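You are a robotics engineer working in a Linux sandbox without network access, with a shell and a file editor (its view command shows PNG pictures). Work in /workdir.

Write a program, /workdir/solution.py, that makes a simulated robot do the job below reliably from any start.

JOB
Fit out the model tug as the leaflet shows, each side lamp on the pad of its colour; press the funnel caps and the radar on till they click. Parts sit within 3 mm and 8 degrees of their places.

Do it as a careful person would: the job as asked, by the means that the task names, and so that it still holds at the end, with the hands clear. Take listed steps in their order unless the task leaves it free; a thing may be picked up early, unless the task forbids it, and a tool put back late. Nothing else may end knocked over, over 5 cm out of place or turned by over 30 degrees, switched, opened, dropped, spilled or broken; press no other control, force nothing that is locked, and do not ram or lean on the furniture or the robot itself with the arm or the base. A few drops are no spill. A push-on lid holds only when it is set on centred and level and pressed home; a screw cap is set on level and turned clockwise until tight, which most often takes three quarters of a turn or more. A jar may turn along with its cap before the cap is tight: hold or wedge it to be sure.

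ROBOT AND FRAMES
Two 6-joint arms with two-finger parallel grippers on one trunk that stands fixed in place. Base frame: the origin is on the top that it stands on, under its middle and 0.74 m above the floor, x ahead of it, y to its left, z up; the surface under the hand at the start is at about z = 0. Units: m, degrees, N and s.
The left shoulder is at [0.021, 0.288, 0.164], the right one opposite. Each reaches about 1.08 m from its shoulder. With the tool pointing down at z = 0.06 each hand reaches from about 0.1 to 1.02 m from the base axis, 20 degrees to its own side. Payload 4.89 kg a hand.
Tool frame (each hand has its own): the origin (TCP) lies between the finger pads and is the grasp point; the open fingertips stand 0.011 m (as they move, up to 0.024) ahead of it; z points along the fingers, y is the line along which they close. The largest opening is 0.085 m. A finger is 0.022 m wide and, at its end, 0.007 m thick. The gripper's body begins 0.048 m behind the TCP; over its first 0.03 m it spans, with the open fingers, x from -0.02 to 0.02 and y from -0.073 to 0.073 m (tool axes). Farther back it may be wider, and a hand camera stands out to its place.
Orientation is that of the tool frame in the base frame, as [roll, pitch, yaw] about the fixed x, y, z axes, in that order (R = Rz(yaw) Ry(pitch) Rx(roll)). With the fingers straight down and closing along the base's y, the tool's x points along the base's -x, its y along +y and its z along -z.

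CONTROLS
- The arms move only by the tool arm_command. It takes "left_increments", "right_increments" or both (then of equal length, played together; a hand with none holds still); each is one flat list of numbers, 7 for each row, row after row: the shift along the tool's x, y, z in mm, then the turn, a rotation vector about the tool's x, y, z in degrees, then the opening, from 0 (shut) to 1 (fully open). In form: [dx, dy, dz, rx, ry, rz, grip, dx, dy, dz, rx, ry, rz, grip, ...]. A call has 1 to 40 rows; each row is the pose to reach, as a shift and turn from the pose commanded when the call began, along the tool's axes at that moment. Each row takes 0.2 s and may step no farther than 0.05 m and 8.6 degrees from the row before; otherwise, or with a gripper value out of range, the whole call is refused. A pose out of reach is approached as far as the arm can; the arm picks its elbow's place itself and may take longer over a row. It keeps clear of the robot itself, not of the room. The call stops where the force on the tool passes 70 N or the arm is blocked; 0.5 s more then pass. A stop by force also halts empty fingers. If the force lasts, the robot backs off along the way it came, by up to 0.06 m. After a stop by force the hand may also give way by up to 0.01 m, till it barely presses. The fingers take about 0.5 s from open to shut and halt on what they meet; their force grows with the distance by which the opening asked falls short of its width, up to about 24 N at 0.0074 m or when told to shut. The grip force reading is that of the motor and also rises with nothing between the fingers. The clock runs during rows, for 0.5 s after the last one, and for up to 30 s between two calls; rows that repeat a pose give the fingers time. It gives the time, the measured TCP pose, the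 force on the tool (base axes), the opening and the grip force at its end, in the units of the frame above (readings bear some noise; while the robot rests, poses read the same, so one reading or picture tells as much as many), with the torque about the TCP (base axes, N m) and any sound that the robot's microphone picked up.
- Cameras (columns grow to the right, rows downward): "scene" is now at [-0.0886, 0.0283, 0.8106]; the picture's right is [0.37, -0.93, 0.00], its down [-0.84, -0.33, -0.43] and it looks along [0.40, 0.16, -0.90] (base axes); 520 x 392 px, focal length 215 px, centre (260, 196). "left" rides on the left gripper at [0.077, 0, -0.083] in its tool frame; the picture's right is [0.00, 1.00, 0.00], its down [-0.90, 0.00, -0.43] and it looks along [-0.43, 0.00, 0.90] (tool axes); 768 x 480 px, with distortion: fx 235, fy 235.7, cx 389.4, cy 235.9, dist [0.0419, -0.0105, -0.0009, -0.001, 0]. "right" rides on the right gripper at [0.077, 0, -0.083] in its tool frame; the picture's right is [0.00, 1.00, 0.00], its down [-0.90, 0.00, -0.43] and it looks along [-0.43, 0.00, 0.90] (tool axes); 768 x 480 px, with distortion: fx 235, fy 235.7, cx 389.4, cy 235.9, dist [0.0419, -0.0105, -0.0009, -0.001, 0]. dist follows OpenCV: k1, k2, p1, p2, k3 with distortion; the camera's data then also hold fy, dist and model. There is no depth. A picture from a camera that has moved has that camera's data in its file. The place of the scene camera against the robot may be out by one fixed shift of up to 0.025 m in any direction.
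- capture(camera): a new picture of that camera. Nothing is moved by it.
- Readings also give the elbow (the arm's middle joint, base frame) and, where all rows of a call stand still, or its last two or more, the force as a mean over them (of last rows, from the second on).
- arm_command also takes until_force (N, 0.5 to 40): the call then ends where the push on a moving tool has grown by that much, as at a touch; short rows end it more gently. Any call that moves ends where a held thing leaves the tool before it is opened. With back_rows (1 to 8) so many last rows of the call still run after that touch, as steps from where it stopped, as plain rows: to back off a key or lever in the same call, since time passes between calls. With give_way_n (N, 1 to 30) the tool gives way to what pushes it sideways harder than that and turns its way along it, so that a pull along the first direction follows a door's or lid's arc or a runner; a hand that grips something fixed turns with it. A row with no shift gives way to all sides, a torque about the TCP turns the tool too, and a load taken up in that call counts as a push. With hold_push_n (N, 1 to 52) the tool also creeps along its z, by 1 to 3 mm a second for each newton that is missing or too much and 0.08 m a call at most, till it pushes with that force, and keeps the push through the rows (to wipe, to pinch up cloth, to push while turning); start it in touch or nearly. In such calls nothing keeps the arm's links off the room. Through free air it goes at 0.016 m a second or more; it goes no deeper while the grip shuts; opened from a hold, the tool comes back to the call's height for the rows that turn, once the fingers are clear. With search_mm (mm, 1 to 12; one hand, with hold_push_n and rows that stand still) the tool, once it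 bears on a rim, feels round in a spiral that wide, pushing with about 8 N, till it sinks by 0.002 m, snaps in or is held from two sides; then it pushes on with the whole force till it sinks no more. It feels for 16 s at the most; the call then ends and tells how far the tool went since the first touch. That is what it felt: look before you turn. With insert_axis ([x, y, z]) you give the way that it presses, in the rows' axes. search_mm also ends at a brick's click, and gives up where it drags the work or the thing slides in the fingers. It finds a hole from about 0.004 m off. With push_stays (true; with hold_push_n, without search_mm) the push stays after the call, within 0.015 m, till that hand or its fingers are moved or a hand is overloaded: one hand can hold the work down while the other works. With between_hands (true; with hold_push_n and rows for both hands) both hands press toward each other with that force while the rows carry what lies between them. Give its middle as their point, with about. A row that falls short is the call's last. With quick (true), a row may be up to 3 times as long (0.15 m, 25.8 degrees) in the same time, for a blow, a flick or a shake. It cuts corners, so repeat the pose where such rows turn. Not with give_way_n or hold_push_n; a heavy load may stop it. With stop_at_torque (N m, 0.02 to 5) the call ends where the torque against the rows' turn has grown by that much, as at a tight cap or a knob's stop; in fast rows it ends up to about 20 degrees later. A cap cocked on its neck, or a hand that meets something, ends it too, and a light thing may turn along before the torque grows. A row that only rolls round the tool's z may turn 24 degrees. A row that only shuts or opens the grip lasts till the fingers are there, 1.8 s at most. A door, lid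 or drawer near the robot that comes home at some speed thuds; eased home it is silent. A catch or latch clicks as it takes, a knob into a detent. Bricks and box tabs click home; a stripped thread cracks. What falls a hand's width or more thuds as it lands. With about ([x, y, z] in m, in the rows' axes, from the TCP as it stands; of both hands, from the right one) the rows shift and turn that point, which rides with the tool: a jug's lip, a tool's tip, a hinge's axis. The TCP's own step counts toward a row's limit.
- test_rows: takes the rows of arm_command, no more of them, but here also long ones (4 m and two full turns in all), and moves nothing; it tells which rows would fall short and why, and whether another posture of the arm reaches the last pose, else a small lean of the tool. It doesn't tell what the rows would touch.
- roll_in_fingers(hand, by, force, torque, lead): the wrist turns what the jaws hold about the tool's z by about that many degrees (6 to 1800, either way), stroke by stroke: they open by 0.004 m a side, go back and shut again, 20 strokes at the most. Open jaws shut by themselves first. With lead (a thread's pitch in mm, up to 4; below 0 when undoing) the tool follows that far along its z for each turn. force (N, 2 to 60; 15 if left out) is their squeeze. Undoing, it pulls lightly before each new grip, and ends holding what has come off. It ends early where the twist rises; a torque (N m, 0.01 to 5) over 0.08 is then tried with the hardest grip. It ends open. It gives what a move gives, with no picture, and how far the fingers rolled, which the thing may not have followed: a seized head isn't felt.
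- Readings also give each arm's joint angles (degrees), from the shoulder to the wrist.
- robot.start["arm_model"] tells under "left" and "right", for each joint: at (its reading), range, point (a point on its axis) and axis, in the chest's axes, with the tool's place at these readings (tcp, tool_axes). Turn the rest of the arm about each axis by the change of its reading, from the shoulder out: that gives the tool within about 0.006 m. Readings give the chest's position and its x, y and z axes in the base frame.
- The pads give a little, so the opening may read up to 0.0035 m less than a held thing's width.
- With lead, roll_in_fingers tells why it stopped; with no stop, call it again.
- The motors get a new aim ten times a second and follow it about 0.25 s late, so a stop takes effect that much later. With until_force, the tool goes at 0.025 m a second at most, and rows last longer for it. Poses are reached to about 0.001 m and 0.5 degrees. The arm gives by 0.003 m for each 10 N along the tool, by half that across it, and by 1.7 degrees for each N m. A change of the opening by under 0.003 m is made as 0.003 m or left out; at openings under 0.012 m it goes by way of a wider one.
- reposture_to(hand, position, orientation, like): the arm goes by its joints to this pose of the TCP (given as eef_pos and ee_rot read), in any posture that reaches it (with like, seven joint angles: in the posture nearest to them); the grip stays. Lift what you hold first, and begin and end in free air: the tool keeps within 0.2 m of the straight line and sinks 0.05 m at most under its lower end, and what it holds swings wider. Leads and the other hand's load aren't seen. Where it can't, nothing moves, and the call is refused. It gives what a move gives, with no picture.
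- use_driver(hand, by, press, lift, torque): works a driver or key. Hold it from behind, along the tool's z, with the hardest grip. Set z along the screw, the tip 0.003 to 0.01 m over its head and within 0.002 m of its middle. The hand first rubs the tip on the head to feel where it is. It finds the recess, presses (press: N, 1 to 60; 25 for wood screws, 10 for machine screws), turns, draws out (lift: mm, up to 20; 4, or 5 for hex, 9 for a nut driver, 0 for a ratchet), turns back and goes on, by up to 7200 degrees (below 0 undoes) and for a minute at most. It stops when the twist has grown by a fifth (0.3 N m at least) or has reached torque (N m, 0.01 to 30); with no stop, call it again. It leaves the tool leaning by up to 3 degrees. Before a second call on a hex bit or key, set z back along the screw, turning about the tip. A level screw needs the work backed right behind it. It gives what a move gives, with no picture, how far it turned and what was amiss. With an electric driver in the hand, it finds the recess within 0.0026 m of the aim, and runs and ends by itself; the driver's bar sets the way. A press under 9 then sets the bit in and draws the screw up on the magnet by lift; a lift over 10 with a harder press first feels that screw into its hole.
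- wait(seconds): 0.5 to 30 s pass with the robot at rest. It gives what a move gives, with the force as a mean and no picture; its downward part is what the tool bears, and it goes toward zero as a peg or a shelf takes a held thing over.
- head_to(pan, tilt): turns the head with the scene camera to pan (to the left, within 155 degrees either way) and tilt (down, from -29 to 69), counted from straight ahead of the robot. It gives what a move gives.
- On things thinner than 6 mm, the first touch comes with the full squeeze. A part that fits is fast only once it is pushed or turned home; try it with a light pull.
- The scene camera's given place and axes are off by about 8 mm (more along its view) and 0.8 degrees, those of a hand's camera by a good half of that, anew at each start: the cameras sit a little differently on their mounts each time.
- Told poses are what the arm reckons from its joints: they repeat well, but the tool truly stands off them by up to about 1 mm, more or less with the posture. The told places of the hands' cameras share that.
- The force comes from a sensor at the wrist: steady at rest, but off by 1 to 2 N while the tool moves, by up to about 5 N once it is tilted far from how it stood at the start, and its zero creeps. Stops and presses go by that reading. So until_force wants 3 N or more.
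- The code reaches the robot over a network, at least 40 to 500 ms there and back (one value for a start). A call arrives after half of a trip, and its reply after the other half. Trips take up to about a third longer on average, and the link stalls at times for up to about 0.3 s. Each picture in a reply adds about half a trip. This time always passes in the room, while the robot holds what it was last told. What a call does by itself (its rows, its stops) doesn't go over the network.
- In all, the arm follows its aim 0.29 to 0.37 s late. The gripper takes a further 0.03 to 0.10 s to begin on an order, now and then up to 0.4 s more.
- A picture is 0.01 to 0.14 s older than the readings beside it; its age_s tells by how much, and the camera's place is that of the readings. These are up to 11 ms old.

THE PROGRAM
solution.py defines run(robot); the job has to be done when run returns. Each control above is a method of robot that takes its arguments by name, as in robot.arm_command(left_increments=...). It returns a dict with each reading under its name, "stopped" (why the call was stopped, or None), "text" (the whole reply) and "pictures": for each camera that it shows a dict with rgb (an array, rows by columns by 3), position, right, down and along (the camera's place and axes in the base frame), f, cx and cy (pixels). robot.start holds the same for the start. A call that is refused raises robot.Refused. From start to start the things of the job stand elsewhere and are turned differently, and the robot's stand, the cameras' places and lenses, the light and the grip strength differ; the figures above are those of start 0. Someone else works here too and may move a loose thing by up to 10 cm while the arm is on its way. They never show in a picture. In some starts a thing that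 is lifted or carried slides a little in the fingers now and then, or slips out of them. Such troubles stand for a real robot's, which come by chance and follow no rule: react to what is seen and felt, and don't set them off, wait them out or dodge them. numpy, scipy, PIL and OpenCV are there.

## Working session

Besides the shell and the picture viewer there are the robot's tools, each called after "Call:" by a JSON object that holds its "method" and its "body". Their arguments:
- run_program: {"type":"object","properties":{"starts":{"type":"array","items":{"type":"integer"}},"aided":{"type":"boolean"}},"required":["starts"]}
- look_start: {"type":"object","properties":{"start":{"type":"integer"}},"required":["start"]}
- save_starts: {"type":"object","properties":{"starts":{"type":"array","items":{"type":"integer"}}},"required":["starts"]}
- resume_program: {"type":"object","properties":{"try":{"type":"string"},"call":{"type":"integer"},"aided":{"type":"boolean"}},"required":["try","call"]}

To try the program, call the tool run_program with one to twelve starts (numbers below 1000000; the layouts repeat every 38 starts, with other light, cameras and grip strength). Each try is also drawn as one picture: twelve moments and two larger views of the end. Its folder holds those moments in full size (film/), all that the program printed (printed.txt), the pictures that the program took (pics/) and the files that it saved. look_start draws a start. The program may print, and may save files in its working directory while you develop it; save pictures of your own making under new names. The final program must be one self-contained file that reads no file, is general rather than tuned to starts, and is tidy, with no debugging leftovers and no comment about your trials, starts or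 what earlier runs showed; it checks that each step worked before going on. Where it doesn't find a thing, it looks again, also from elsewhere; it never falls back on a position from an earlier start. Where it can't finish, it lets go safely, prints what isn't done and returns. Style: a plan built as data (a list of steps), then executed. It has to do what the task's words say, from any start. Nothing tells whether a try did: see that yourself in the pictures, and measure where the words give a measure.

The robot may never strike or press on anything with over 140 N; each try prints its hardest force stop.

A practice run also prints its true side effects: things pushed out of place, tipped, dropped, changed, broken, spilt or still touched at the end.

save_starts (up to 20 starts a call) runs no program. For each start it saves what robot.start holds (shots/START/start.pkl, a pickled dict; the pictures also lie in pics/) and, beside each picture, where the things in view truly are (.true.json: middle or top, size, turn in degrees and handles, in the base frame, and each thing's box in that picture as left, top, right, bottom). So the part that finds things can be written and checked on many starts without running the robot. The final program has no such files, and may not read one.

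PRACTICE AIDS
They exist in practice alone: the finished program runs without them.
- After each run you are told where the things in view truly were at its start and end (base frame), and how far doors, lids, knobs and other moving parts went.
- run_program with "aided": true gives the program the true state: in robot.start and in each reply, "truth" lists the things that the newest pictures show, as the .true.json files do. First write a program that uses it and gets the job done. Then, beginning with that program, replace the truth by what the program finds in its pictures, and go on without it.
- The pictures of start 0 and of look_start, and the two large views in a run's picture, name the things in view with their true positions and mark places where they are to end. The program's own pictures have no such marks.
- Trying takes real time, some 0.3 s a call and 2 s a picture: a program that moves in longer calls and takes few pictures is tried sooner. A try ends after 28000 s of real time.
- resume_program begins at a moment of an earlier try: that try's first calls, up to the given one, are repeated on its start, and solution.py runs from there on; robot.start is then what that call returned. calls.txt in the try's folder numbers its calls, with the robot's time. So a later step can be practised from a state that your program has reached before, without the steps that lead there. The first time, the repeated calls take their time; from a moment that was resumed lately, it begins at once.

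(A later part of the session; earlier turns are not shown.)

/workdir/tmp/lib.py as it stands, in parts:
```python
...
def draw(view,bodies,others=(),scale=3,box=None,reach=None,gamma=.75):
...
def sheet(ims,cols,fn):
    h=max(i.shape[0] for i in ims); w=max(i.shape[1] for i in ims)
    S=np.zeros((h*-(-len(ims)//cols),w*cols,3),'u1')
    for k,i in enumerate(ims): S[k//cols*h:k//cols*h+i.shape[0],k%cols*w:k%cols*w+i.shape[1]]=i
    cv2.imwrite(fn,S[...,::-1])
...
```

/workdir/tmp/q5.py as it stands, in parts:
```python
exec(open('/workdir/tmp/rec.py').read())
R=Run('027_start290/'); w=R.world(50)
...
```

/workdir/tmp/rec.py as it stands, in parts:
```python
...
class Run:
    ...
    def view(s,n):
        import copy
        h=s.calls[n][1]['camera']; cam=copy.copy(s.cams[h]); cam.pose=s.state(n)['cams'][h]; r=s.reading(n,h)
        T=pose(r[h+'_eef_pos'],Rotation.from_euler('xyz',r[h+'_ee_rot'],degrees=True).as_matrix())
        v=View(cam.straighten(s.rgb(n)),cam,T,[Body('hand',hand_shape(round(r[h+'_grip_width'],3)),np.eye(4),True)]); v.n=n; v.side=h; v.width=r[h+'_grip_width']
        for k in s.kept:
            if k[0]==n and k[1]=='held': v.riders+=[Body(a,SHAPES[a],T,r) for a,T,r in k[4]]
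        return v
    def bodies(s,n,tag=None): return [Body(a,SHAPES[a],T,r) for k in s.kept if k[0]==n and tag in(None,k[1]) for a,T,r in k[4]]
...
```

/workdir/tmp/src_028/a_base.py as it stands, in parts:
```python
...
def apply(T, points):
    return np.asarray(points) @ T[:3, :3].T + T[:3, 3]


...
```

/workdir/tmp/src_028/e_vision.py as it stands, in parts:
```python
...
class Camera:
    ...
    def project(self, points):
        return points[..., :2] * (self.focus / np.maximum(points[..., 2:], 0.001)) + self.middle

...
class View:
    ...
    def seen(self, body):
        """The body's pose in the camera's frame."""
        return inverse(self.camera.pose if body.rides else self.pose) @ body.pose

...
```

```bash
cd /workdir && cat src/e_vision.py src/f_search.py src/z_dev.py
```

```text
# ---------------------------------------------------------------- pictures

@dataclass(eq=False)
class Body:
    """A shape at a pose: in the base frame, or in the tool frame while it rides with a hand.

    Its mark tells how well it matched the pictures in which it was found, edges what share of its edges they showed.
    One that isn't sure needs a close look."""
    name: str
    shape: Shape
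    pose: np.ndarray
    rides: bool = False
    mark: float = 0
    edges: float = 0
    sure: bool = False
    clicked: bool = False
    can_wait: bool = False
    views: list = field(default_factory=list)

    @property
    def centre(self):
        return apply(self.pose, self.shape.centre)


class Camera:
    """A hand's camera, with its pose in the tool frame; its pictures are straightened to those of a pinhole."""

    def __init__(self, picture, tool):
        self.middle, self.size = np.array([picture["cx"], picture["cy"]], np.float32), np.array(picture["rgb"].shape[1::-1])
        self.focus = np.float32(1.045 * picture["f"])
        told, wanted = (np.array([[fx, 0, picture["cx"]], [0, fy, picture["cy"]], [0, 0, 1]])
                        for fx, fy in ((picture["f"], picture["fy"]), (self.focus, self.focus)))
        self.maps = cv2.initUndistortRectifyMap(told, np.array(picture["dist"]), None, wanted, tuple(self.size), cv2.CV_32FC1)
        self.pose = rigid(inverse(tool) @ pose(picture["position"], np.c_[picture["right"], picture["down"], picture["along"]]))
        self.gain = np.ones(3, np.float32)

    def straighten(self, rgb):
        """The picture without distortion, a little smoothed, in sixteenths of a colour level."""
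        straight = cv2.remap(rgb.astype(np.float32), *self.maps, cv2.INTER_CUBIC, borderMode=cv2.BORDER_REPLICATE)
        return np.int16(16 * self.gain * cv2.GaussianBlur(straight, (0, 0), 0.6))

    def balance(self, views):
        """Evens out brightness and colour cast in this camera's views, and in later ones, going by the lit part of the green mat."""
        views = [view for view in views if view.camera is self]
        pixels = np.vstack([view.image[::5, ::5].reshape(-1, 3) for view in views]) / 16
        red, green, blue = pixels.T
        mat = pixels[(red < 0.88 * green) & (blue < 0.96 * green) & (green > 30)]
        if len(mat) > 300:
            gain = np.float32(LIT_MAT / np.median(mat[mat[:, 1] >= np.median(mat[:, 1])], axis=0))
            self.gain *= gain
            for view in views:
                view.image = np.int16(view.image * gain)

    def project(self, points):
        return points[..., :2] * (self.focus / np.maximum(points[..., 2:], 0.001)) + self.middle

    def frames(self, pixels, margin=4):
        return np.all((pixels > margin) & (pixels < self.size - 1 - margin), axis=-1)


class View:
    """A picture of a hand's camera, with the pose of that hand and the bodies that rode with it."""

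    def __init__(self, image, camera, tool, riders):
        self.image, self.camera, self.tool, self.riders = image, camera, tool, riders

    @property
    def pose(self):
        return self.tool @ self.camera.pose

    def seen(self, body):
        """The body's pose in the camera's frame."""
        return inverse(self.camera.pose if body.rides else self.pose) @ body.pose

    def hidden(self, points, bodies):
        """Which of these points of the camera's frame lie behind one of the bodies."""
        hidden, sight = np.zeros(len(points), bool), unit(points)
        for body in [*self.riders, *bodies]:
            T = self.seen(body)
            centre = apply(T, body.shape.centre)
            near = np.flatnonzero(~hidden & (centre @ centre - (sight @ centre) ** 2 < body.shape.radius ** 2))
            if len(near):
                back = inverse(T)
                hidden[near] = body.shape.hides(apply(back, points[near]), back[:3, 3])
        return hidden

    def window(self, centre, radius, bodies):
        """The colour codes round a place, blanked where something stands before it."""
        point = apply(inverse(self.pose), centre)
        half = 1.2 * radius * self.camera.focus * np.linalg.norm(point) / max(point[2], 0.03) ** 2
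        low, high = (np.clip(self.camera.project(point) + side * half, 2, self.camera.size - 2).astype(int) for side in (-1, 1))
        codes = np.full(self.image.shape[:2], UNSEEN, np.int32)
        if np.all(high > low):
            u, v = np.meshgrid(*(np.linspace(a, b, 48) for a, b in zip(low, high)))
            rays = unit(np.c_[(np.c_[u.ravel(), v.ravel()] - self.camera.middle) / self.camera.focus, np.ones(u.size)])
            hidden = self.hidden(rays * max(np.linalg.norm(point) - 0.5 * radius, 0.15 * (radius > 0.1)), bodies).reshape(u.shape)
            hidden = cv2.resize(cv2.dilate(hidden.astype(np.uint8), None), tuple(high - low), interpolation=cv2.INTER_NEAREST)
            area = np.s_[low[1]:high[1], low[0]:high[0]]
            codes[area] = np.where(hidden, UNSEEN, colour_codes(self.image[area] / np.float32(16)))
        return codes

    def outline(self, body, bodies):
        """The body's edge samples in sight: points, pixels, outward directions, lengths in pixels, paints, and which are creases."""
        T, edges = self.seen(body), body.shape.edges
        sight = inverse(T)[:3, 3] - edges[:, :3]
        a, b = edges[:, 6:9], edges[:, 9:12]
        sees_a, sees_b = np.einsum("ij,ij->i", sight, a) > 0, np.einsum("ij,ij->i", sight, b) > 0
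        crease = sees_a & sees_b & (np.einsum("ij,ij->i", a, b) < 0.8)
        rows = np.flatnonzero((sees_a != sees_b) | crease)
        points = apply(T, edges[rows, :3])
        framed = self.camera.frames(self.camera.project(points)) & (points[:, 2] > 0.02)
        rows = rows[framed][~self.hidden(points[framed], [body, *(other for other in bodies if other is not body)])]
        edges = edges[rows]
        pixels, ahead, outside = (self.camera.project(apply(T, edges[:, :3] + 0.1 * MM * step))
                                  for step in (0, edges[:, 3:6], edges[:, 6:9] + edges[:, 9:12]))
        along = (ahead - pixels) / (0.1 * MM)
        across = unit(along[:, ::-1] * [1, -1])
        across *= np.where(np.einsum("ij,ij->i", across, outside - pixels) < 0, -1, 1)[:, None]
        return edges[:, :3], pixels, across, np.linalg.norm(along, axis=1) * edges[:, 12], edges[:, 13].astype(int), crease[rows]

    def find_edges(self, body, bodies, reach):
        """For the body's edge samples, the likeliest step in colour within reach pixels.

        Returns points, pixels, directions, weights and the most that the weights could add up to."""
        points, pixels, across, lengths, paints, crease = self.outline(body, bodies)
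        if len(points) == 0:
            return points, pixels, across, lengths, 0
        steps = np.arange(-np.ceil(2 * reach) - 4, np.ceil(2 * reach) + 5) / 2
        where = (pixels[:, None] + steps[:, None] * across[:, None]).astype(np.float32)
        colours = np.maximum(cv2.remap(self.image, where, None, cv2.INTER_CUBIC, borderMode=cv2.BORDER_REPLICATE), 0) / np.float32(16)
        contrast = np.linalg.norm(colours[:, 2:] - colours[:, :-2], axis=2)
        before, peak, after = contrast[:, 2:-4], contrast[:, 3:-3], contrast[:, 4:-2]
        likeness = likeness_table()[paints[:, None], colour_codes(colours)]
        inside, outside = likeness[:, 1:-7], likeness[:, 7:-1]
        fitting = np.where(crease[:, None], 0.6 * np.minimum(inside, outside) + 0.1, (inside + 0.05) / (inside + 0.7 * outside + 0.25))
        strength = fitting * peak ** 2 / (peak ** 2 + 20 + 0.3 * colours[:, 4:-4].mean(axis=2)) * (peak >= before) * (peak >= after)
        merit = strength * peak ** 0.3 * np.exp(-1.5 * (steps[4:-4] / reach) ** 2)
        best = np.arange(len(points)), merit.argmax(axis=1)
        summit = (before - after)[best] / np.minimum((before - 2 * peak + after)[best], -1e-6)
        offset = steps[4:-4][best[1]] + 0.25 * np.clip(summit, -1, 1)
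        return points, pixels + offset[:, None] * across, across, strength[best] * np.minimum(lengths, 3), np.minimum(lengths, 3).sum()


# ---------------------------------------------------------------- fitting shapes to edges

class Unknown:
    """A rigid move of some bodies, or of a camera on its mount, about a frame; slack is its spread in mm and degrees."""

    def __init__(self, movers, frame, slack):
        self.movers = movers
        self.frame = self.start = rigid(frame)
        self.slack = np.r_[np.array(slack[:3]) * MM, np.radians(slack[3:])]

    @property
    def moved(self):
        change = inverse(self.start) @ self.frame
        return np.r_[change[:3, 3], rotvec(change[:3, :3])]

    def move_to(self, frame):
        change, self.frame = frame @ inverse(self.frame), frame
        for mover in self.movers:
            mover.pose = rigid(change @ mover.pose)

    def influence(self, view, body, points, gradients):
        """How the six parts of the move change residuals with these gradients at these points of the camera's frame."""
        if view.camera in self.movers:
            frame, sign = inverse(view.camera.pose) @ self.frame, -1
        elif body in self.movers:
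            frame, sign = inverse(view.camera.pose if body.rides else view.pose) @ self.frame, 1
        else:
            return np.zeros((len(points), 6))
        gradients = sign * gradients @ frame[:3, :3]
        return np.c_[gradients, np.cross(apply(inverse(frame), points), gradients)]


def fit(unknowns, sightings, bodies, reaches=(4, 2.5, 1.5), weigh=None):
    """Makes the unknown moves that lay the edges of each (view, body) on its picture's. Returns the share of edges found."""
    slack = np.concatenate([unknown.slack for unknown in unknowns])
    for reach in reaches:
        matches = [(view, body, *view.find_edges(body, bodies, reach)) for view, body in sightings]
        for tolerance in reach * np.array([0.6, 0.4, 0.3]):
            H = np.diag(1 / slack ** 2)
            g = np.concatenate([unknown.moved for unknown in unknowns]) / slack ** 2
            found = 0
            for view, body, local, pixels, across, weights, _ in matches:
                points = apply(view.seen(body), local)
                errors = np.einsum("ij,ij->i", view.camera.project(points) - pixels, across)
                gradients = across * view.camera.focus / points[:, 2:]
                gradients = np.c_[gradients, -np.einsum("ij,ij->i", gradients, points[:, :2]) / points[:, 2]]
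                J = np.hstack([unknown.influence(view, body, points, gradients) for unknown in unknowns])
                weights = weights / (1 + (errors / tolerance) ** 2) ** 2
                found += weights.sum()
                if weigh:
                    weights = weights * weigh(body, local)
                H, g = H + J.T @ (J * weights[:, None]), g + J.T @ (errors * weights)
            for unknown, step in zip(unknowns, np.linalg.solve(H, -g).reshape(-1, 6)):
                unknown.move_to(unknown.frame @ pose(step[:3], from_rotvec(step[3:])))
    return found / (sum(match[-1] for match in matches) + 10)


def fit_from(offsets, unknown, sightings, bodies, reaches):
    """Fits from each of these offsets of the unknown's frame and keeps the best. Returns its share of edges found."""
    first, options = unknown.frame, []
    for offset in offsets:
        unknown.start = first @ offset
        unknown.move_to(unknown.start)
        options.append((fit([unknown], sightings, bodies, reaches), unknown.frame))
    share, unknown.start = max(options, key=lambda option: option[0])
    unknown.move_to(unknown.start)
    return share


def grid(xs=(0,), ys=(0,), zs=(0,)):
    return [pose(np.array(shift) * MM) for shift in itertools.product(xs, ys, zs)]


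def aim_at_pads(views, opening):
    """Moves a camera on its mount till it sees its own pads where they are. Returns that sighting."""
    camera, pads = views[0].camera, Body("pads", pads_shape(opening), np.eye(4), rides=True)
    mean = View(np.int16(sum(view.image / np.float32(len(views)) for view in views)), camera, np.eye(4), [])
    grey = ndimage.gaussian_filter(mean.image.mean(axis=2), 1)
    patches = ndimage.label(grey < 0.6 * np.median(grey[-40:, 100:200]) + 0.4 * np.median(grey[:len(grey) // 2]))[0]
    rows, columns = np.nonzero(np.isin(patches, patches[-1][patches[-1] > 0]))
    aside = (columns - camera.middle[0]) / camera.focus
    tips = np.array([(columns[half & (rows == rows[half].min() + 1)].mean(), rows[half].min())
                     for half in (np.abs(aside - 0.5 * side) < 0.5 for side in (-1, 1))])
    between_tips = np.r_[tips.mean(axis=0) - camera.middle, camera.focus] * (opening + 0.002) / np.ptp(tips[:, 0])
    camera.pose = shifted(camera.pose, (0.009, 0, fingertip_z(opening)) - apply(camera.pose, between_tips))
    unknown = Unknown([camera], pose(camera.pose[:3, 3]), (3, 3, 3, 0.1, 0.1, 0.1))
    fit_from(grid((-2, 0, 2), (0,), (-4, -2, 0, 2, 4)), unknown, [(mean, pads)], [], (6, 3, 2))
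    return mean, pads


# ---------------------------------------------------------------- searching for a shape by its colours

RANDOM = np.random.default_rng(0)


def agreement(shape, rotations, positions, windows):
    """For each pose, up to 1: how far the pictures show the shape's paints inside its outline and not just outside."""
    skin, shell, _ = shape.probes
    points = np.c_[np.r_[skin[:, :3], shell[:, :3]], np.ones(len(skin) + len(shell), np.float32)].T
    total = 0
    for view, codes in windows:
        back = inverse(view.pose)
        R, t = np.float32(back[:3, :3] @ rotations), np.float32(apply(back, positions))
        local = (np.concatenate([R, t[:, :, None]], axis=2).reshape(-1, 4) @ points).reshape(len(R), 3, -1)
        scale = view.camera.focus / np.maximum(local[:, 2], 0.001)
        u, v = (np.clip(local[:, k] * scale + (view.camera.middle[k] + 0.5), 0, view.camera.size[k] - 1).astype(np.int32) for k in (0, 1))
        seen = codes[v, u]
        eye = -np.einsum("hji,hj->hi", R, t)
        facing, one, other = (eye @ normals.T - np.einsum("ij,ij->i", rows[:, :3], normals)
                              for rows, normals in ((skin, skin[:, 3:6]), (shell, shell[:, 6:9]), (shell, shell[:, 9:12])))
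        inner, outer = np.maximum(facing, 0), (one * other < 0) * shell[:, 12]
        inside, outside = np.hsplit(shape_likeness(shape)[seen], [len(skin)])
        inside = np.maximum(0.4 * inside, likeness_table()[skin[:, 6].astype(int), seen[:, :len(skin)]])
        total = total + (inner * (inside - 0.5)).sum(axis=1) / (inner.sum(axis=1) + 1e-9)
        total = total - (outer * (outside - 0.5)).sum(axis=1) / (outer.sum(axis=1) + 1e-9)
    return total / len(windows)


def upright_turns(ups, yaws):
    """Rotations that bring each of these directions of a shape to the top and then turn it about the vertical."""
    axes = np.cross(ups, UP) + [1e-9, 0, 0]
    tilts = Rotation.from_rotvec(unit(axes) * np.arccos(np.clip(unit(ups)[:, 2:], -1, 1)))
    return (Rotation.from_euler("z", np.reshape(yaws, (-1, 1)), degrees=True) * tilts).as_matrix()


def search(shape, spot, spread, windows, floor, ups, hinges=np.zeros((1, 3)), yaws=(-180, 180), count=1200):
    """Climbs from many resting poses round a spot, some tipped about one of the hinges, to those that agree best with the pictures."""
    feet = np.r_[shape.corners[ConvexHull(shape.corners).vertices][::1 + len(shape.corners) // 100],
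                 shape.skin[::1 + len(shape.skin) // 120, :3]]
    free = [hinges.any(), hinges.any(), 1]

    def rated(rotations, centres):
        positions = np.c_[centres, np.zeros(len(centres))] - rotations @ shape.centre
        points = feet @ rotations.transpose(0, 2, 1) + positions[:, None]
        positions[:, 2] += (floor(points) - points[..., 2]).max(axis=1)
        return agreement(shape, rotations, positions, windows), rotations, centres, positions

    picks = np.where(RANDOM.random(count) < 0.4, 0, RANDOM.integers(len(ups), size=count))
    tips = Rotation.from_rotvec(np.maximum(RANDOM.uniform(-0.5, 0.65, (count, 1)), 0) * RANDOM.choice(hinges, count)).as_matrix()
    best = rated(tips @ upright_turns(ups[picks], RANDOM.uniform(*yaws, count)), spot[:2] + RANDOM.normal(0, spread, (count, 2)))
    for keep, step in ((48, 1), (32, 0.8), (24, 0.6), (16, 0.45), (12, 0.3), (10, 0.2), (8, 0.15), (8, 0.1)):
        ranks, standing = np.argsort(-best[0]), best[1][:, 2, 2] > 0.7
        order = np.union1d(ranks[standing[ranks]][:keep // 2], ranks[~standing[ranks]][:keep // 2 + 2])
        rotations, centres = (np.repeat(column[order], 12, axis=0) for column in best[1:3])
        size = step * RANDOM.random((len(centres), 1)) * (np.arange(len(centres)) % 12 > 0)[:, None]
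        turns = RANDOM.normal(0, 0.5, (len(centres), 3)) * size * np.where(RANDOM.random(size.shape) < 0.5, free, UP)
        shifts = RANDOM.normal(0, 0.3 * shape.radius, centres.shape) * size
        tried = rated(Rotation.from_rotvec(turns).as_matrix() @ rotations, centres + shifts)
        winners = tried[0].reshape(-1, 12).argmax(axis=1) + 12 * np.arange(len(order))
        best = [column[winners] for column in tried]
    return [(best[0][k], pose(best[3][k], best[1][k])) for k in np.argsort(-best[0])]


class Votes:
    """The colours that several pictures show just above each cell of the table."""
    CELL = 0.003

    def __init__(self, views, floor, bodies, low=(0.0, -0.58), high=(0.62, 0.62)):
        x, y = np.meshgrid(*(np.arange(a, b, self.CELL) for a, b in zip(low, high)), indexing="ij")
        self.cells = np.stack([x, y, x], axis=-1)
        self.cells[..., 2] = floor(self.cells) + 0.011
        self.ballots, self.turnout = [], np.zeros(x.size, np.float32)
        for view in views:
            points = apply(inverse(view.pose), self.cells.reshape(-1, 3))
            pixels, ranges = view.camera.project(points), np.linalg.norm(points, axis=1)
            rows = np.flatnonzero(view.camera.frames(pixels) & (points[:, 2] > 0.05) & (ranges < 0.45))
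            rows = rows[~view.hidden(points[rows], bodies)]
            u, v = np.rint(pixels[rows]).astype(int).T
            weights = np.float32((0.3 / np.maximum(ranges[rows], 0.2)) ** 3)
            self.ballots.append((rows, colour_codes(view.image[v, u] / 16), weights))
            self.turnout[rows] += weights

    def spots(self, shape):
        """The places where the shape's paints gather in a patch of about its size, likeliest first."""
        tally = np.zeros_like(self.turnout)
        for rows, codes, weights in self.ballots:
            tally[rows] += weights * shape_likeness(shape)[codes]
        tally = (tally / (self.turnout + 0.1)).reshape(self.cells.shape[:2]) ** 2
        size = 0.3 * np.ptp(shape.corners[:, :2], axis=0).min() / self.CELL
        peaks = ndimage.gaussian_filter(tally, size) - 0.8 * ndimage.gaussian_filter(tally, 3 * size)
        tops = (peaks == ndimage.maximum_filter(peaks, int(2 * size) + 5)) & (peaks > 0.04)
        return list(self.cells[tops][np.argsort(-peaks[tops])])


class Dev:
    """Recorder for practice runs."""
    def __init__(self): self.calls=[]; self.kept=[]; self.quiet=False; self.clock=0; self.truth=None; self.lines=None; self.states={}; self.replay=None; self.n=0
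    def wrap(self, robot):
        import time
        dev=self; self.lines=open('log.txt' if not self.replay else '/workdir/tmp/replay.txt','w',buffering=1); self.time=time
        start=dict(robot.start)
        if len(start.get('pictures') or {})<2:
            start['pictures']={h:robot.capture(camera=h)['pictures'][h] for h in SIDES}; start.update({k:v for k,v in robot.wait(seconds=.5).items() if k!='pictures'})
        dev.start=start
        class R:
            start=dev.start; Refused=robot.Refused
            def __getattr__(s,name):
                def call(**kw):
                    dev.n+=1
                    try: r=getattr(robot,name)(**kw)
                    except robot.Refused as e:
                        dev.calls.append((name,kw,str(e))); raise
                    dev.clock=r.get('clock',dev.clock); dev.truth=r.get('truth') or dev.truth
                    dev.calls.append((name,kw,dev.light(r)))
                    if r.get('stopped') and 'asked' not in r['stopped'] or 'heard' in r['text'] or 'out of reach' in r['text'] or 'leant' in r['text']: dev.log('REPLY',r['stopped'],[l for l in r['text'].split('\n') if not l.startswith(('left_','right_','chest','head ','clock','left joints','right joints'))])
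                    return r
                return call
        self.truth=robot.start.get('truth'); self.calls.append(('start',{},self.light(start)))
        return R()
    def light(self,r):
        r=dict(r)
        if r.get('pictures'): r['pictures']={k:{a:b for a,b in p.items() if a!='rgb'} for k,p in r['pictures'].items()}
        return r
    def log(self,*a):
        def f(v):
            if isinstance(v,(float,np.floating)): return f'{v:.2f}'
            if isinstance(v,np.ndarray): return '['+' '.join(f'{x:.1f}' for x in v.ravel())+']'
            return str(v)
        if self.lines: self.lines.write(f'{self.n} {self.clock:.0f}s '+' '.join(map(f,a))+'\n')
    def change(self,A,B):
        D=inverse(A)@B; return np.r_[D[:3,3]*1000,np.degrees(rotvec(D[:3,:3]))]
    def describe(self,m):
        T=m.part.pose@m.tool; G=m.goal@m.tool
        return f"{'final' if m.final else 'aside'} {m.hand} at {(m.part.centre*1000).round()} w{m.width*1000:.0f} tilt{tilt(m.part.pose):.0f} lean{180-tilt(T):.0f}>{180-tilt(G):.0f} sure={m.part.sure} cost{m.cost:.1f}"
    def keep(self,tag,view,bodies,before=None):
        self.kept.append((self.n,tag,view.tool,view.camera.pose,[(b.name,b.pose,b.rides) for b in bodies],before))
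    def surveyed(self,job):
        w=job.world; self.log('survey',self.time.process_time(),'missing',w.missing(),'hull',w.hull.centre*1000,heading(w.hull.pose[:3,0]),tilt(w.hull.pose),' '.join(f'{b.name}:{b.mark:.2f}' for b in w.loose if b.mark<.8))
    def text(self): return [l for l in self.calls[-1][2]['text'].split('\n') if not l.startswith(('left_','right_','chest','head ','clock','left joints','right joints'))]
    def seated(self,job,place,offset): pass
    def checkpoint(self,job,number):
        import pickle,resource
        w=job.world
        if not w.hull: return
        self.log('STEP',number,PLAN[number].part if number<len(PLAN) else '','cpu',self.time.process_time(),'MB',resource.getrusage(0).ru_maxrss//1024)
        self.states[number]=dict(n=self.n,mat=w.mat.pose,leaflet=w.leaflet.pose,hull=w.hull.pose,marks=[b.mark for b in w.loose],loose=[(b.name,b.pose,b.sure) for b in w.loose],fitted=[(b.name,b.pose) for b in w.fitted],
            cams={n:h.camera.pose for n,h in job.hands.items()},hand=job.hand and job.hand.name,opening={n:h.opening for n,h in job.hands.items()})
        pickle.dump((self.calls,self.kept,self.states),open('record.pkl','wb'))
    FLIP=['capstan','funnel cap','radar','bollard','roof','winch','work boat','deckhouse']
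    def flip(self,pl,part):
        places,moves=pl.free_places(part),[]
        if tilt(part.pose)>45:
            resting=at_rest(part.shape,rot('x',180)); yaw=heading(resting[:3,:3]@part.pose[2,:3])+0
            if part.name not in ROUND: yaw=round(yaw/90)*90
            opts=[(resting,yaw)]
        else: opts=[(r,180) for r in (at_rest(part.shape,rot('y',-90)@rot('z',s)) for s in range(0,360,90)) if (part.shape.rests@r[2,:3]).max()>.94]
        for resting,y0 in opts:
            att=[part.pose@inverse(resting)@tool_down(UP,y0+yaw,sign*lean) for yaw,sign in ((0,1),(180,-1)) for lean in range(21,74,4)]
            moves.append(pl.move(part,pl.pinches(part,att,resting),[(c,T@resting) for c,T in places]))
        if not any(moves): return pl.shift(part)
        return min(filter(None,moves),key=lambda m:m.cost,default=None)
    def upset(self,job):
        w=job.world
        for name in self.FLIP:
            spot=None
            for k in range(5):
                try:
                    job.recover()
                    P=w.parts(name)
                    if not P: break
                    part=P[0] if spot is None else min(P,key=lambda b:np.linalg.norm(b.centre-spot))
                    spot=part.centre
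                    if not part.sure:
                        job.inspect(part); part=min(w.parts(name),key=lambda b:np.linalg.norm(b.centre-spot))
                    if tilt(part.pose)>135: break
                    last=tilt(part.pose)>45; m=self.flip(Planner(w,job.hand.name,job.refused),part)
                    self.log('flip',name,m and self.describe(m))
                    if not m: break
                    job.pick(m); job.put_down(m.goal); spot=w.loose[-1].centre
                    if tilt(m.goal)>135:
                        self.keep('flipped',job.hand.look(),[w.loose[-1]])
                        for v in job.views_of(w.loose[-1],4): pass
                        self.log('flipped',name,spot*1000); break
                except Trouble as t:
                    self.log('TROUBLE',t)
        job.survey(0.01)
        return bool(self.FLIP)
    def finish(self,job): self.checkpoint(job,99)


dev=Dev()
```

```bash
cd /workdir && cat tmp/rec.py tmp/frun.py tmp/q3.py tmp/lib.py; grep -n -i "flip\|TROUBLE" runs/029_start290/log.txt runs/029_start309/log.txt | cut -c1-200
```

```text
exec(open('/workdir/tmp/lib.py').read())
from PIL import Image
BALANCE=int(os.environ.get('BAL',1))
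class Run:
    def __init__(s,name):
        s.dir=sorted(glob.glob(f'/workdir/runs/{name}*' if name[-1]!='/' else f'/workdir/runs/{name[:-1]}'))[0]; s.calls,s.kept,s.states=pickle.load(open(s.dir+'/record.pkl','rb'))
        s.cams={}
        for h in SIDES:
            p=dict(s.calls[0][2]['pictures'][h]); p['rgb']=np.zeros((480,768,3)); s.cams[h]=Camera(p,np.eye(4))
        n0=s.states[0]['n'] if 0 in s.states else 0; s.gains={}
        if BALANCE and n0:
            for h in SIDES:
                V=[s.view(n) for n in range(1,n0+1) if s.calls[n][0]=='capture' and s.calls[n][1]['camera']==h]
                for v in V: v.camera=s.cams[h]
                s.cams[h].balance(V[:1]); s.gains[h]=s.cams[h].gain.copy()
                for v in V[1:]: v.image=np.int16(v.image*s.cams[h].gain)
                s.cams[h].balance(V)
    def rgb(s,n):
        files=sorted((f for f in glob.glob(s.dir+'/pics/*.png') if '/000_' not in f),key=lambda f:int(os.path.basename(f).split('_')[0]))
        return np.array(Image.open(files[sum(c[0]=='capture' for c in s.calls[:n])]).convert('RGB'))
    def reading(s,n,h):
        while h+'_eef_pos' not in s.calls[n][2]: n-=1
        return s.calls[n][2]
    def state(s,n): return s.states[max([k for k in s.states if s.states[k]['n']<=n] or [min(s.states)])]
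    def view(s,n):
        import copy
        h=s.calls[n][1]['camera']; cam=copy.copy(s.cams[h]); cam.pose=s.state(n)['cams'][h]; r=s.reading(n,h)
        T=pose(r[h+'_eef_pos'],Rotation.from_euler('xyz',r[h+'_ee_rot'],degrees=True).as_matrix())
        v=View(cam.straighten(s.rgb(n)),cam,T,[Body('hand',hand_shape(round(r[h+'_grip_width'],3)),np.eye(4),True)]); v.n=n; v.side=h; v.width=r[h+'_grip_width']
        for k in s.kept:
            if k[0]==n and k[1]=='held': v.riders+=[Body(a,SHAPES[a],T,r) for a,T,r in k[4]]
        return v
    def bodies(s,n,tag=None): return [Body(a,SHAPES[a],T,r) for k in s.kept if k[0]==n and tag in(None,k[1]) for a,T,r in k[4]]
    def world(s,n):
        st=s.state(n); W=World()
        for k in('mat','leaflet','hull'): setattr(W,k,Body(k,SHAPES[k],st[k]))
        W.loose=[Body(a,SHAPES[a],T,sure=u) for a,T,u in st['loose']]; W.fitted=[Body(a,SHAPES[a],T) for a,T in st['fitted']]
        return W
    def show(s,ns,box=(234,130,534,370),scale=2.5,cols=2,reach=None,tag=None):
        ims=[]
        for n in ns:
            v=s.view(n); v.riders=v.riders[:1]; im=draw(v,s.bodies(n,tag),box=box,scale=scale,reach=reach); cv2.putText(im,str(n),(5,20),0,.7,(255,255,0),2); ims.append(im)
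        sheet(ims,cols,'/workdir/tmp/o.png')
exec(open('/workdir/tmp/lib.py').read())
from PIL import Image
import json
class FRun:
    """A run of the final build: views rebuilt from the saved pictures."""
    def __init__(s,name):
        s.dir='/workdir/runs/'+name
        caps=[int(l.split()[0]) for l in open(s.dir+'/calls.txt') if 'capture' in l]
        files=sorted((f for f in glob.glob(s.dir+'/pics/*.png') if '/000_' not in f),key=lambda f:int(os.path.basename(f).split('_')[0]))
        s.files=dict(zip(caps,files)); s.cams={}
        for h in SIDES:
            p=json.load(open(f'{s.dir}/pics/000_{h}.json')); p['rgb']=np.zeros((480,768,3)); s.cams[h]=Camera(p,np.eye(4)); s.cams[h].pose=MOUNT0.copy()
    def view(s,n,width=.085):
        f=s.files[n]; h=f[:-4].split('_')[-1]; p=json.load(open(f[:-3]+'json'))
        T=rigid(pose(p['position'],np.c_[p['right'],p['down'],p['along']]))@inverse(MOUNT0)
        v=View(s.cams[h].straighten(np.array(Image.open(f).convert('RGB'))),s.cams[h],T,[Body('hand',hand_shape(width),np.eye(4),True)]); v.n=n; v.side=h
        return v
    def prepare(s,last):
        ns=[n for n in s.files if n<=last]; ov=[]
        for n in ns[:2]: ov.append(s.view(n)); ov[-1].camera.balance(ov)
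        W=World(); print(W.find_room(ov)); V=[s.view(n) for n in ns[2:]]
        for c in s.cams.values(): c.balance(ov+V)
        pads=[aim_at_pads([v for v in V if v.camera is c],.085) for c in s.cams.values()]
        for _ in range(2): W.find_room(ov+V[::2]); W.calibrate(V,pads)
        W.find_parts(V,aboard=False); W.calibrate(V,pads)
        return W
import glob,os,sys,cv2,numpy as np
d='/workdir/runs/'+sys.argv[1]
caps=[int(l.split()[0]) for l in open(d+'/calls.txt') if 'capture' in l]
files=sorted((f for f in glob.glob(d+'/pics/*.png') if '/000_' not in f),key=lambda f:int(os.path.basename(f).split('_')[0]))
m=dict(zip(caps,files)); ims=[]
for n in map(int,sys.argv[2:]):
    im=cv2.imread(m[n])[150:370,279:499]; im=cv2.resize(im,None,fx=2.1,fy=2.1,interpolation=cv2.INTER_CUBIC); cv2.putText(im,str(n),(5,20),0,.7,(0,255,255),2); ims.append(im)
while len(ims)%4: ims.append(0*ims[0])
cv2.imwrite('/workdir/tmp/o.png',np.vstack([np.hstack(ims[i:i+4]) for i in range(0,len(ims),4)]))
import glob,pickle,time,sys,os
SRC=['a_base','b_kin','c_paints','c_shapes','d_hand','d_parts','e_vision']+sorted(os.path.basename(f)[:-3] for f in glob.glob('/workdir/src/[f-z]_*.py'))
for _f in SRC: exec(compile(open(f'/workdir/src/{_f}.py').read(),f'/workdir/src/{_f}.py','exec'))
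np.set_printoptions(precision=2,suppress=True,linewidth=200)
STARTS=[39,42,44,45,48,51,53,55,60,61,64,66,68,69,70,75]
MOUNT0=pose([.0767,0,-.0829],Rotation.from_matrix([[0,-0.9026,-0.4305],[1,0,0],[0,-0.4305,0.9026]]).as_matrix())
def mount_err(c):
    d=inverse(MOUNT0)@c.pose; return np.r_[d[:3,3]*1000,np.degrees(rotvec(d[:3,:3]))]
def draw(view,bodies,others=(),scale=3,box=None,reach=None,gamma=.75):
    O=[(b,view.outline(b,list(bodies)+list(others))) for b in bodies]
    if box is None:
        uv=np.vstack([view.camera.project(apply(view.seen(b),b.shape.corners)) for b in bodies]); c=(uv.min(0)+uv.max(0))/2; r=(uv.max(0)-uv.min(0)).max()/2+5
        box=(c[0]-r,c[1]-r,c[0]+r,c[1]+r)
    if scale>30: scale=scale/(box[2]-box[0])
    size=(round((box[2]-box[0])*scale),round((box[3]-box[1])*scale))
    im=cv2.warpAffine((255*(view.rgb/255.)**gamma).astype('u1'),np.array([[scale,0,-box[0]*scale],[0,scale,-box[1]*scale]],float),size,flags=cv2.INTER_CUBIC)
    for b,o in O:
        for p in (o[1]-box[:2])*scale: cv2.circle(im,tuple(int(v) for v in (p*16).round()),10,(255,0,255),-1,cv2.LINE_AA,4)
        if reach:
            m=view.find_edges(b,list(bodies)+list(others),reach)
            for p,w in zip((m[1]-box[:2])*scale,m[3]):
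                if w>.2: cv2.circle(im,tuple(int(v) for v in (p*16).round()),8,(0,255,255),-1,cv2.LINE_AA,4)
    return im
def sheet(ims,cols,fn):
    h=max(i.shape[0] for i in ims); w=max(i.shape[1] for i in ims)
    S=np.zeros((h*-(-len(ims)//cols),w*cols,3),'u1')
    for k,i in enumerate(ims): S[k//cols*h:k//cols*h+i.shape[0],k%cols*w:k%cols*w+i.shape[1]]=i
    cv2.imwrite(fn,S[...,::-1])
View.rgb=property(lambda v:np.clip(v.image/16,0,255).astype('u1'))
def load(n,cal=None):
    A=pickle.load(open(f'/workdir/data/s{n}.pkl','rb')); V={}; M={}
    for h in ('left','right'):
        cam=Camera([p for p in A if p['hand']==h][0],np.eye(4)); cam.pose=cal[n,h] if cal else MOUNT0.copy()
        V[h]=[]
        for p in A:
            if p['hand']==h:
                v=View(cam.straighten(p['rgb']),cam,pose(p['tcp'],p['R']),[Body('hand',hand_shape(round(p['width'],3)),np.eye(4),True)]); v.tag=p['tag']; v.told=np.array(p['position']); v.width=p['width']; v.side=h; V[h].append(v)
    return V,M,pickle.load(open(f'/workdir/data/t{n}.pkl','rb'))
def ortho(v,T,xs,ys,z,res=.25):
    X,Y=np.meshgrid(np.arange(*xs,res),np.arange(ys[1],ys[0],-res)); P=np.stack([X,Y,X*0+z],-1)*MM
    uv=v.camera.project(apply(inverse(v.pose)@T,P)).astype('f4')
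    return cv2.remap(v.rgb,uv,None,cv2.INTER_CUBIC)
NAMES={'tug hull':'hull','wheelhouse roof':'roof','towing winch':'winch','red side lamp':'red lamp','green side lamp':'green lamp','tug project board':'mat'}
def short(n): return NAMES.get(n,'leaflet' if 'leaflet' in n else n)
def all_truth(n):
    import json
    TT=pickle.load(open(f'/workdir/data/t{n}.pkl','rb')) if os.path.exists(f'/workdir/data/t{n}.pkl') else []
    for c in('left','right','scene'):
        for t in json.load(open(f'/workdir/shots/{n%38}/pics/000_{c}.true.json'))['things']:
            if not any(u['name']==t['name'] and np.linalg.norm(np.subtract(u['centre'],t['centre']))<.004 for u in TT): TT.append(t)
    return [dict(t,name=short(t['name'])) for t in TT]
def wire(v,bodies,gamma=.7):
    im=(255*(np.clip(v.rgb,0,255)/255.)**gamma).astype('u1')
    for b in bodies:
        for so in b.shape.solids:
            P=apply(v.seen(b),so.corners)
            if P[:,2].min()>.01: cv2.polylines(im,[cv2.convexHull((v.camera.project(P)*8).astype('i4'))],True,(255,0,255),1,cv2.LINE_AA,3)
    return im
runs/029_start290/log.txt:6:46 75s flip capstan aside right at [ 281. -279.   20.] w22 tilt0 lean53>37 sure=True cost1.2
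runs/029_start290/log.txt:13:67 142s flip capstan aside right at [ 333. -283.   17.] w18 tilt85 lean34>61 sure=True cost5.7
runs/029_start290/log.txt:19:92 194s flipped capstan [394.5 -264.7 19.7]
runs/029_start290/log.txt:21:98 206s flip funnel cap aside right at [ 324. -430.   16.] w23 tilt1 lean36>53 sure=True cost1.7
runs/029_start290/log.txt:28:121 260s flip funnel cap aside left at [ 315. -305.   19.] w23 tilt89 lean38>53 sure=True cost2.2
runs/029_start290/log.txt:34:148 315s flipped funnel cap [316.2 -306.1 16.4]
runs/029_start290/log.txt:36:154 327s flip radar aside left at [ 471. -139.   16.] w39 tilt90 lean0>0 sure=True cost-0.1
runs/029_start290/log.txt:43:176 370s flip radar aside left at [ 375. -104.   16.] w20 tilt89 lean0>1 sure=True cost0.3
runs/029_start290/log.txt:50:197 414s flip radar aside left at [375. -46.  16.] w20 tilt89 lean0>1 sure=True cost0.0
runs/029_start290/log.txt:57:218 456s flip radar aside left at [ 375. -105.   16.] w20 tilt89 lean0>1 sure=True cost-0.1
runs/029_start290/log.txt:64:238 491s flip radar aside left at [374. -45.  15.] w20 tilt89 lean0>1 sure=True cost0.0
runs/029_start290/log.txt:70:253 523s flip bollard aside right at [442. -51.  18.] w16 tilt0 lean41>49 sure=True cost2.2
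runs/029_start290/log.txt:77:278 588s flip bollard aside right at [374. -25.  15.] w20 tilt85 lean0>5 sure=True cost-0.1
runs/029_start290/log.txt:84:300 635s flip bollard aside right at [374. -24.  15.] w23 tilt85 lean0>5 sure=True cost0.1
runs/029_start290/log.txt:91:322 682s flip bollard aside right at [375. -24.  14.] w21 tilt84 lean0>6 sure=True cost0.0
runs/029_start290/log.txt:98:344 726s flip bollard aside right at [373. -24.  15.] w21 tilt84 lean0>6 sure=True cost0.0
runs/029_start290/log.txt:105:366 772s flip roof aside right at [413.  94.  18.] w58 tilt0 lean45>45 sure=True cost1.5
runs/029_start290/log.txt:112:388 844s flip roof aside left at [395. 136.  39.] w58 tilt90 lean45>45 sure=True cost1.5
runs/029_start290/log.txt:118:415 904s flipped roof [394.2 115.6 18.8]
runs/029_start290/log.txt:120:421 916s flip winch aside left at [455. 353.  22.] w28 tilt18 lean35>37 sure=True cost0.3
runs/029_start290/log.txt:127:442 962s flip winch aside left at [336. 296.  28.] w28 tilt94 lean17>69 sure=True cost8.8
runs/029_start290/log.txt:134:473 1027s flipped winch [235.0 214.5 22.0]
runs/029_start290/log.txt:136:482 1047s flip work boat aside right at [295. 174.  17.] w66 tilt0 lean45>45 sure=True cost5.7
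runs/029_start290/log.txt:143:505 1098s flip work boat aside right at [ 395. -346.   19.] w66 tilt90 lean53>37 sure=True cost1.5
runs/029_start290/log.txt:149:530 1149s flipped work boat [394.9 -345.6 17.7]
runs/029_start290/log.txt:151:540 1175s flip deckhouse aside right at [192. 337.  25.] w58 tilt9 lean42>45 sure=True cost1.0
runs/029_start290/log.txt:158:563 1233s flip deckhouse aside right at [315. 295.  67.] w58 tilt90 lean53>37 sure=True cost1.3
runs/029_start290/log.txt:164:587 1280s flipped deckhouse [314.2 294.8 26.2]
runs/029_start309/log.txt:7:51 115s flip capstan aside right at [ 436. -330.   21.] w22 tilt0 lean49>41 sure=True cost1.2
runs/029_start309/log.txt:14:73 177s flip capstan aside right at [ 374. -205.   18.] w17 tilt85 lean54>41 sure=True cost1.8
runs/029_start309/log.txt:20:98 230s flipped capstan [374.8 -124.2 20.4]
runs/029_start309/log.txt:22:104 243s flip funnel cap aside right at [ 372. -343.   13.] w22 tilt29 lean31>33 sure=True cost1.8
runs/029_start309/log.txt:29:125 285s flip funnel cap aside right at [ 356. -205.   19.] w23 tilt90 lean49>41 sure=True cost1.6
runs/029_start309/log.txt:35:149 333s flipped funnel cap [354.8 -204.7 16.0]
runs/029_start309/log.txt:37:156 348s flip radar aside right at [371.  14.  16.] w39 tilt89 lean0>1 sure=True cost0.2
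runs/029_start309/log.txt:44:177 388s flip radar aside right at [374. -44.  15.] w20 tilt89 lean0>1 sure=True cost0.1
runs/029_start309/log.txt:51:197 427s flip radar aside right at [394.  36.  15.] w20 tilt89 lean0>1 sure=True cost0.1
runs/029_start309/log.txt:58:218 468s flip radar aside right at [374. -45.  16.] w20 tilt89 lean0>1 sure=True cost0.0
runs/029_start309/log.txt:65:239 510s flip radar aside right at [394.  36.  16.] w20 tilt89 lean0>1 sure=True cost0.1
runs/029_start309/log.txt:71:254 542s flip bollard aside right at [ 370. -297.   18.] w16 tilt0 lean53>37 sure=True cost1.5
runs/029_start309/log.txt:78:275 598s flip bollard aside right at [ 394. -284.   15.] w13 tilt86 lean37>57 sure=True cost2.1
runs/029_start309/log.txt:84:300 648s flipped bollard [394.2 -284.0 17.7]
runs/029_start309/log.txt:86:310 673s flip roof aside left at [431. 338.  19.] w62 tilt0 lean41>49 sure=True cost1.6
runs/029_start309/log.txt:93:336 751s flip roof aside right at [415. 356.  37.] w62 tilt90 lean41>49 sure=True cost2.4
runs/029_start309/log.txt:99:365 817s flipped roof [394.4 115.5 18.9]
runs/029_start309/log.txt:101:377 844s flip winch aside left at [485. 457.  20.] w42 tilt25 lean32>33 sure=True cost0.1
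runs/029_start309/log.txt:104:382 855s TROUBLE the winch lies otherwise than it seemed
runs/029_start309/log.txt:105:382 855s flip winch aside left at [486. 458.  20.] w42 tilt18 lean35>37 sure=True cost0.2
runs/029_start309/log.txt:112:401 894s flip winch aside left at [439. 375.  21.] w42 tilt102 lean21>57 sure=True cost1.2
runs/029_start309/log.txt:118:424 942s flipped winch [394.7 335.4 23.6]
runs/029_start309/log.txt:120:431 954s flip work boat aside right at [378. 193.  17.] w66 tilt1 lean32>57 sure=True cost3.8
runs/029_start309/log.txt:127:455 1006s flip work boat aside right at [ 253. -206.   20.] w66 tilt90 lean33>57 sure=True cost2.5
runs/029_start309/log.txt:133:480 1055s flipped work boat [254.4 -204.7 17.5]
runs/029_start309/log.txt:135:487 1070s flip deckhouse aside left at [313. 333.  26.] w58 tilt0 lean29>61 sure=True cost1.4
runs/029_start309/log.txt:142:512 1138s flip deckhouse aside left at [259. 343.  67.] w58 tilt90 lean61>29 sure=True cost1.5
runs/029_start309/log.txt:148:537 1193s flipped deckhouse [274.4 315.8 19.5]
```

```bash
cd /workdir && export OMP_NUM_THREADS=1 && sed -n 18,21p runs/029_start290/log.txt | cut -c1-200; tail -4 runs/029_start290/log.txt | cut -c1-300; tail -4 runs/029_start309/log.txt | cut -c1-300
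cat > tmp/u1.py <<'E'
exec(open('/workdir/tmp/rec.py').read())
ims=[]
for name in sys.argv[1:]:
    R=Run(name+'/')
    for k in R.kept:
        if k[1]=='flipped':
            n=k[0]; b=R.bodies(n,'flipped')[0]
            ns=[m for m in range(n,n+12) if R.calls[m][0]=='capture'][:5]
            print(b.name,n,ns)
            for m in ns:
                v=R.view(m); uv=v.camera.project(apply(v.seen(b),b.shape.corners)); c=(uv.min(0)+uv.max(0))/2; r=(uv.max(0)-uv.min(0)).max()/2+8
                im=draw(v,[],box=(c[0]-r,c[1]-r,c[0]+r,c[1]+r),scale=220); cv2.putText(im,str(m),(5,20),0,.6,(255,255,0),2); ims.append(im)
sheet(ims,5,'/workdir/tmp/o.png')
E
python3 tmp/u1.py 029_start290
```

```text
78 167s held 0.30 0.32 [-0.1 -0.0 0.1 0.4 0.8 0.0]
92 194s flipped capstan [394.5 -264.7 19.7]
98 206s inspect funnel cap 1.15 0.37 [-0.2 0.3 0.2 0.4 0.6 -151.1] 0.86
98 206s flip funnel cap aside right at [ 324. -430.   16.] w23 tilt1 lean36>53 sure=True cost1.7
571 1251s settled 0 [-0.3 -0.0 0.6] [0.3 -0.1 0.0]
574 1259s held 0.38 0.15 [-0.6 0.0 4.0 0.2 3.9 -0.1]
587 1280s flipped deckhouse [314.2 294.8 26.2]
630 1351s STEP 99  cpu 264.40 MB 247
519 1156s settled 0 [-0.9 0.0 0.4] [-0.0 0.4 0.1]
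523 1165s held 0.57 0.62 [-0.4 0.0 0.2 0.5 -0.2 0.1]
537 1193s flipped deckhouse [274.4 315.8 19.5]
579 1260s STEP 99  cpu 267.42 MB 248
capstan 83 [83, 85, 87, 89, 92]
funnel cap 140 [140, 142, 144, 146, 148]
roof 407 [407, 409, 411, 413, 415]
winch 460 [460, 462, 465, 467]
work boat 522 [522, 524, 526, 528, 530]
deckhouse 579 [579, 581, 583, 585, 587]
```

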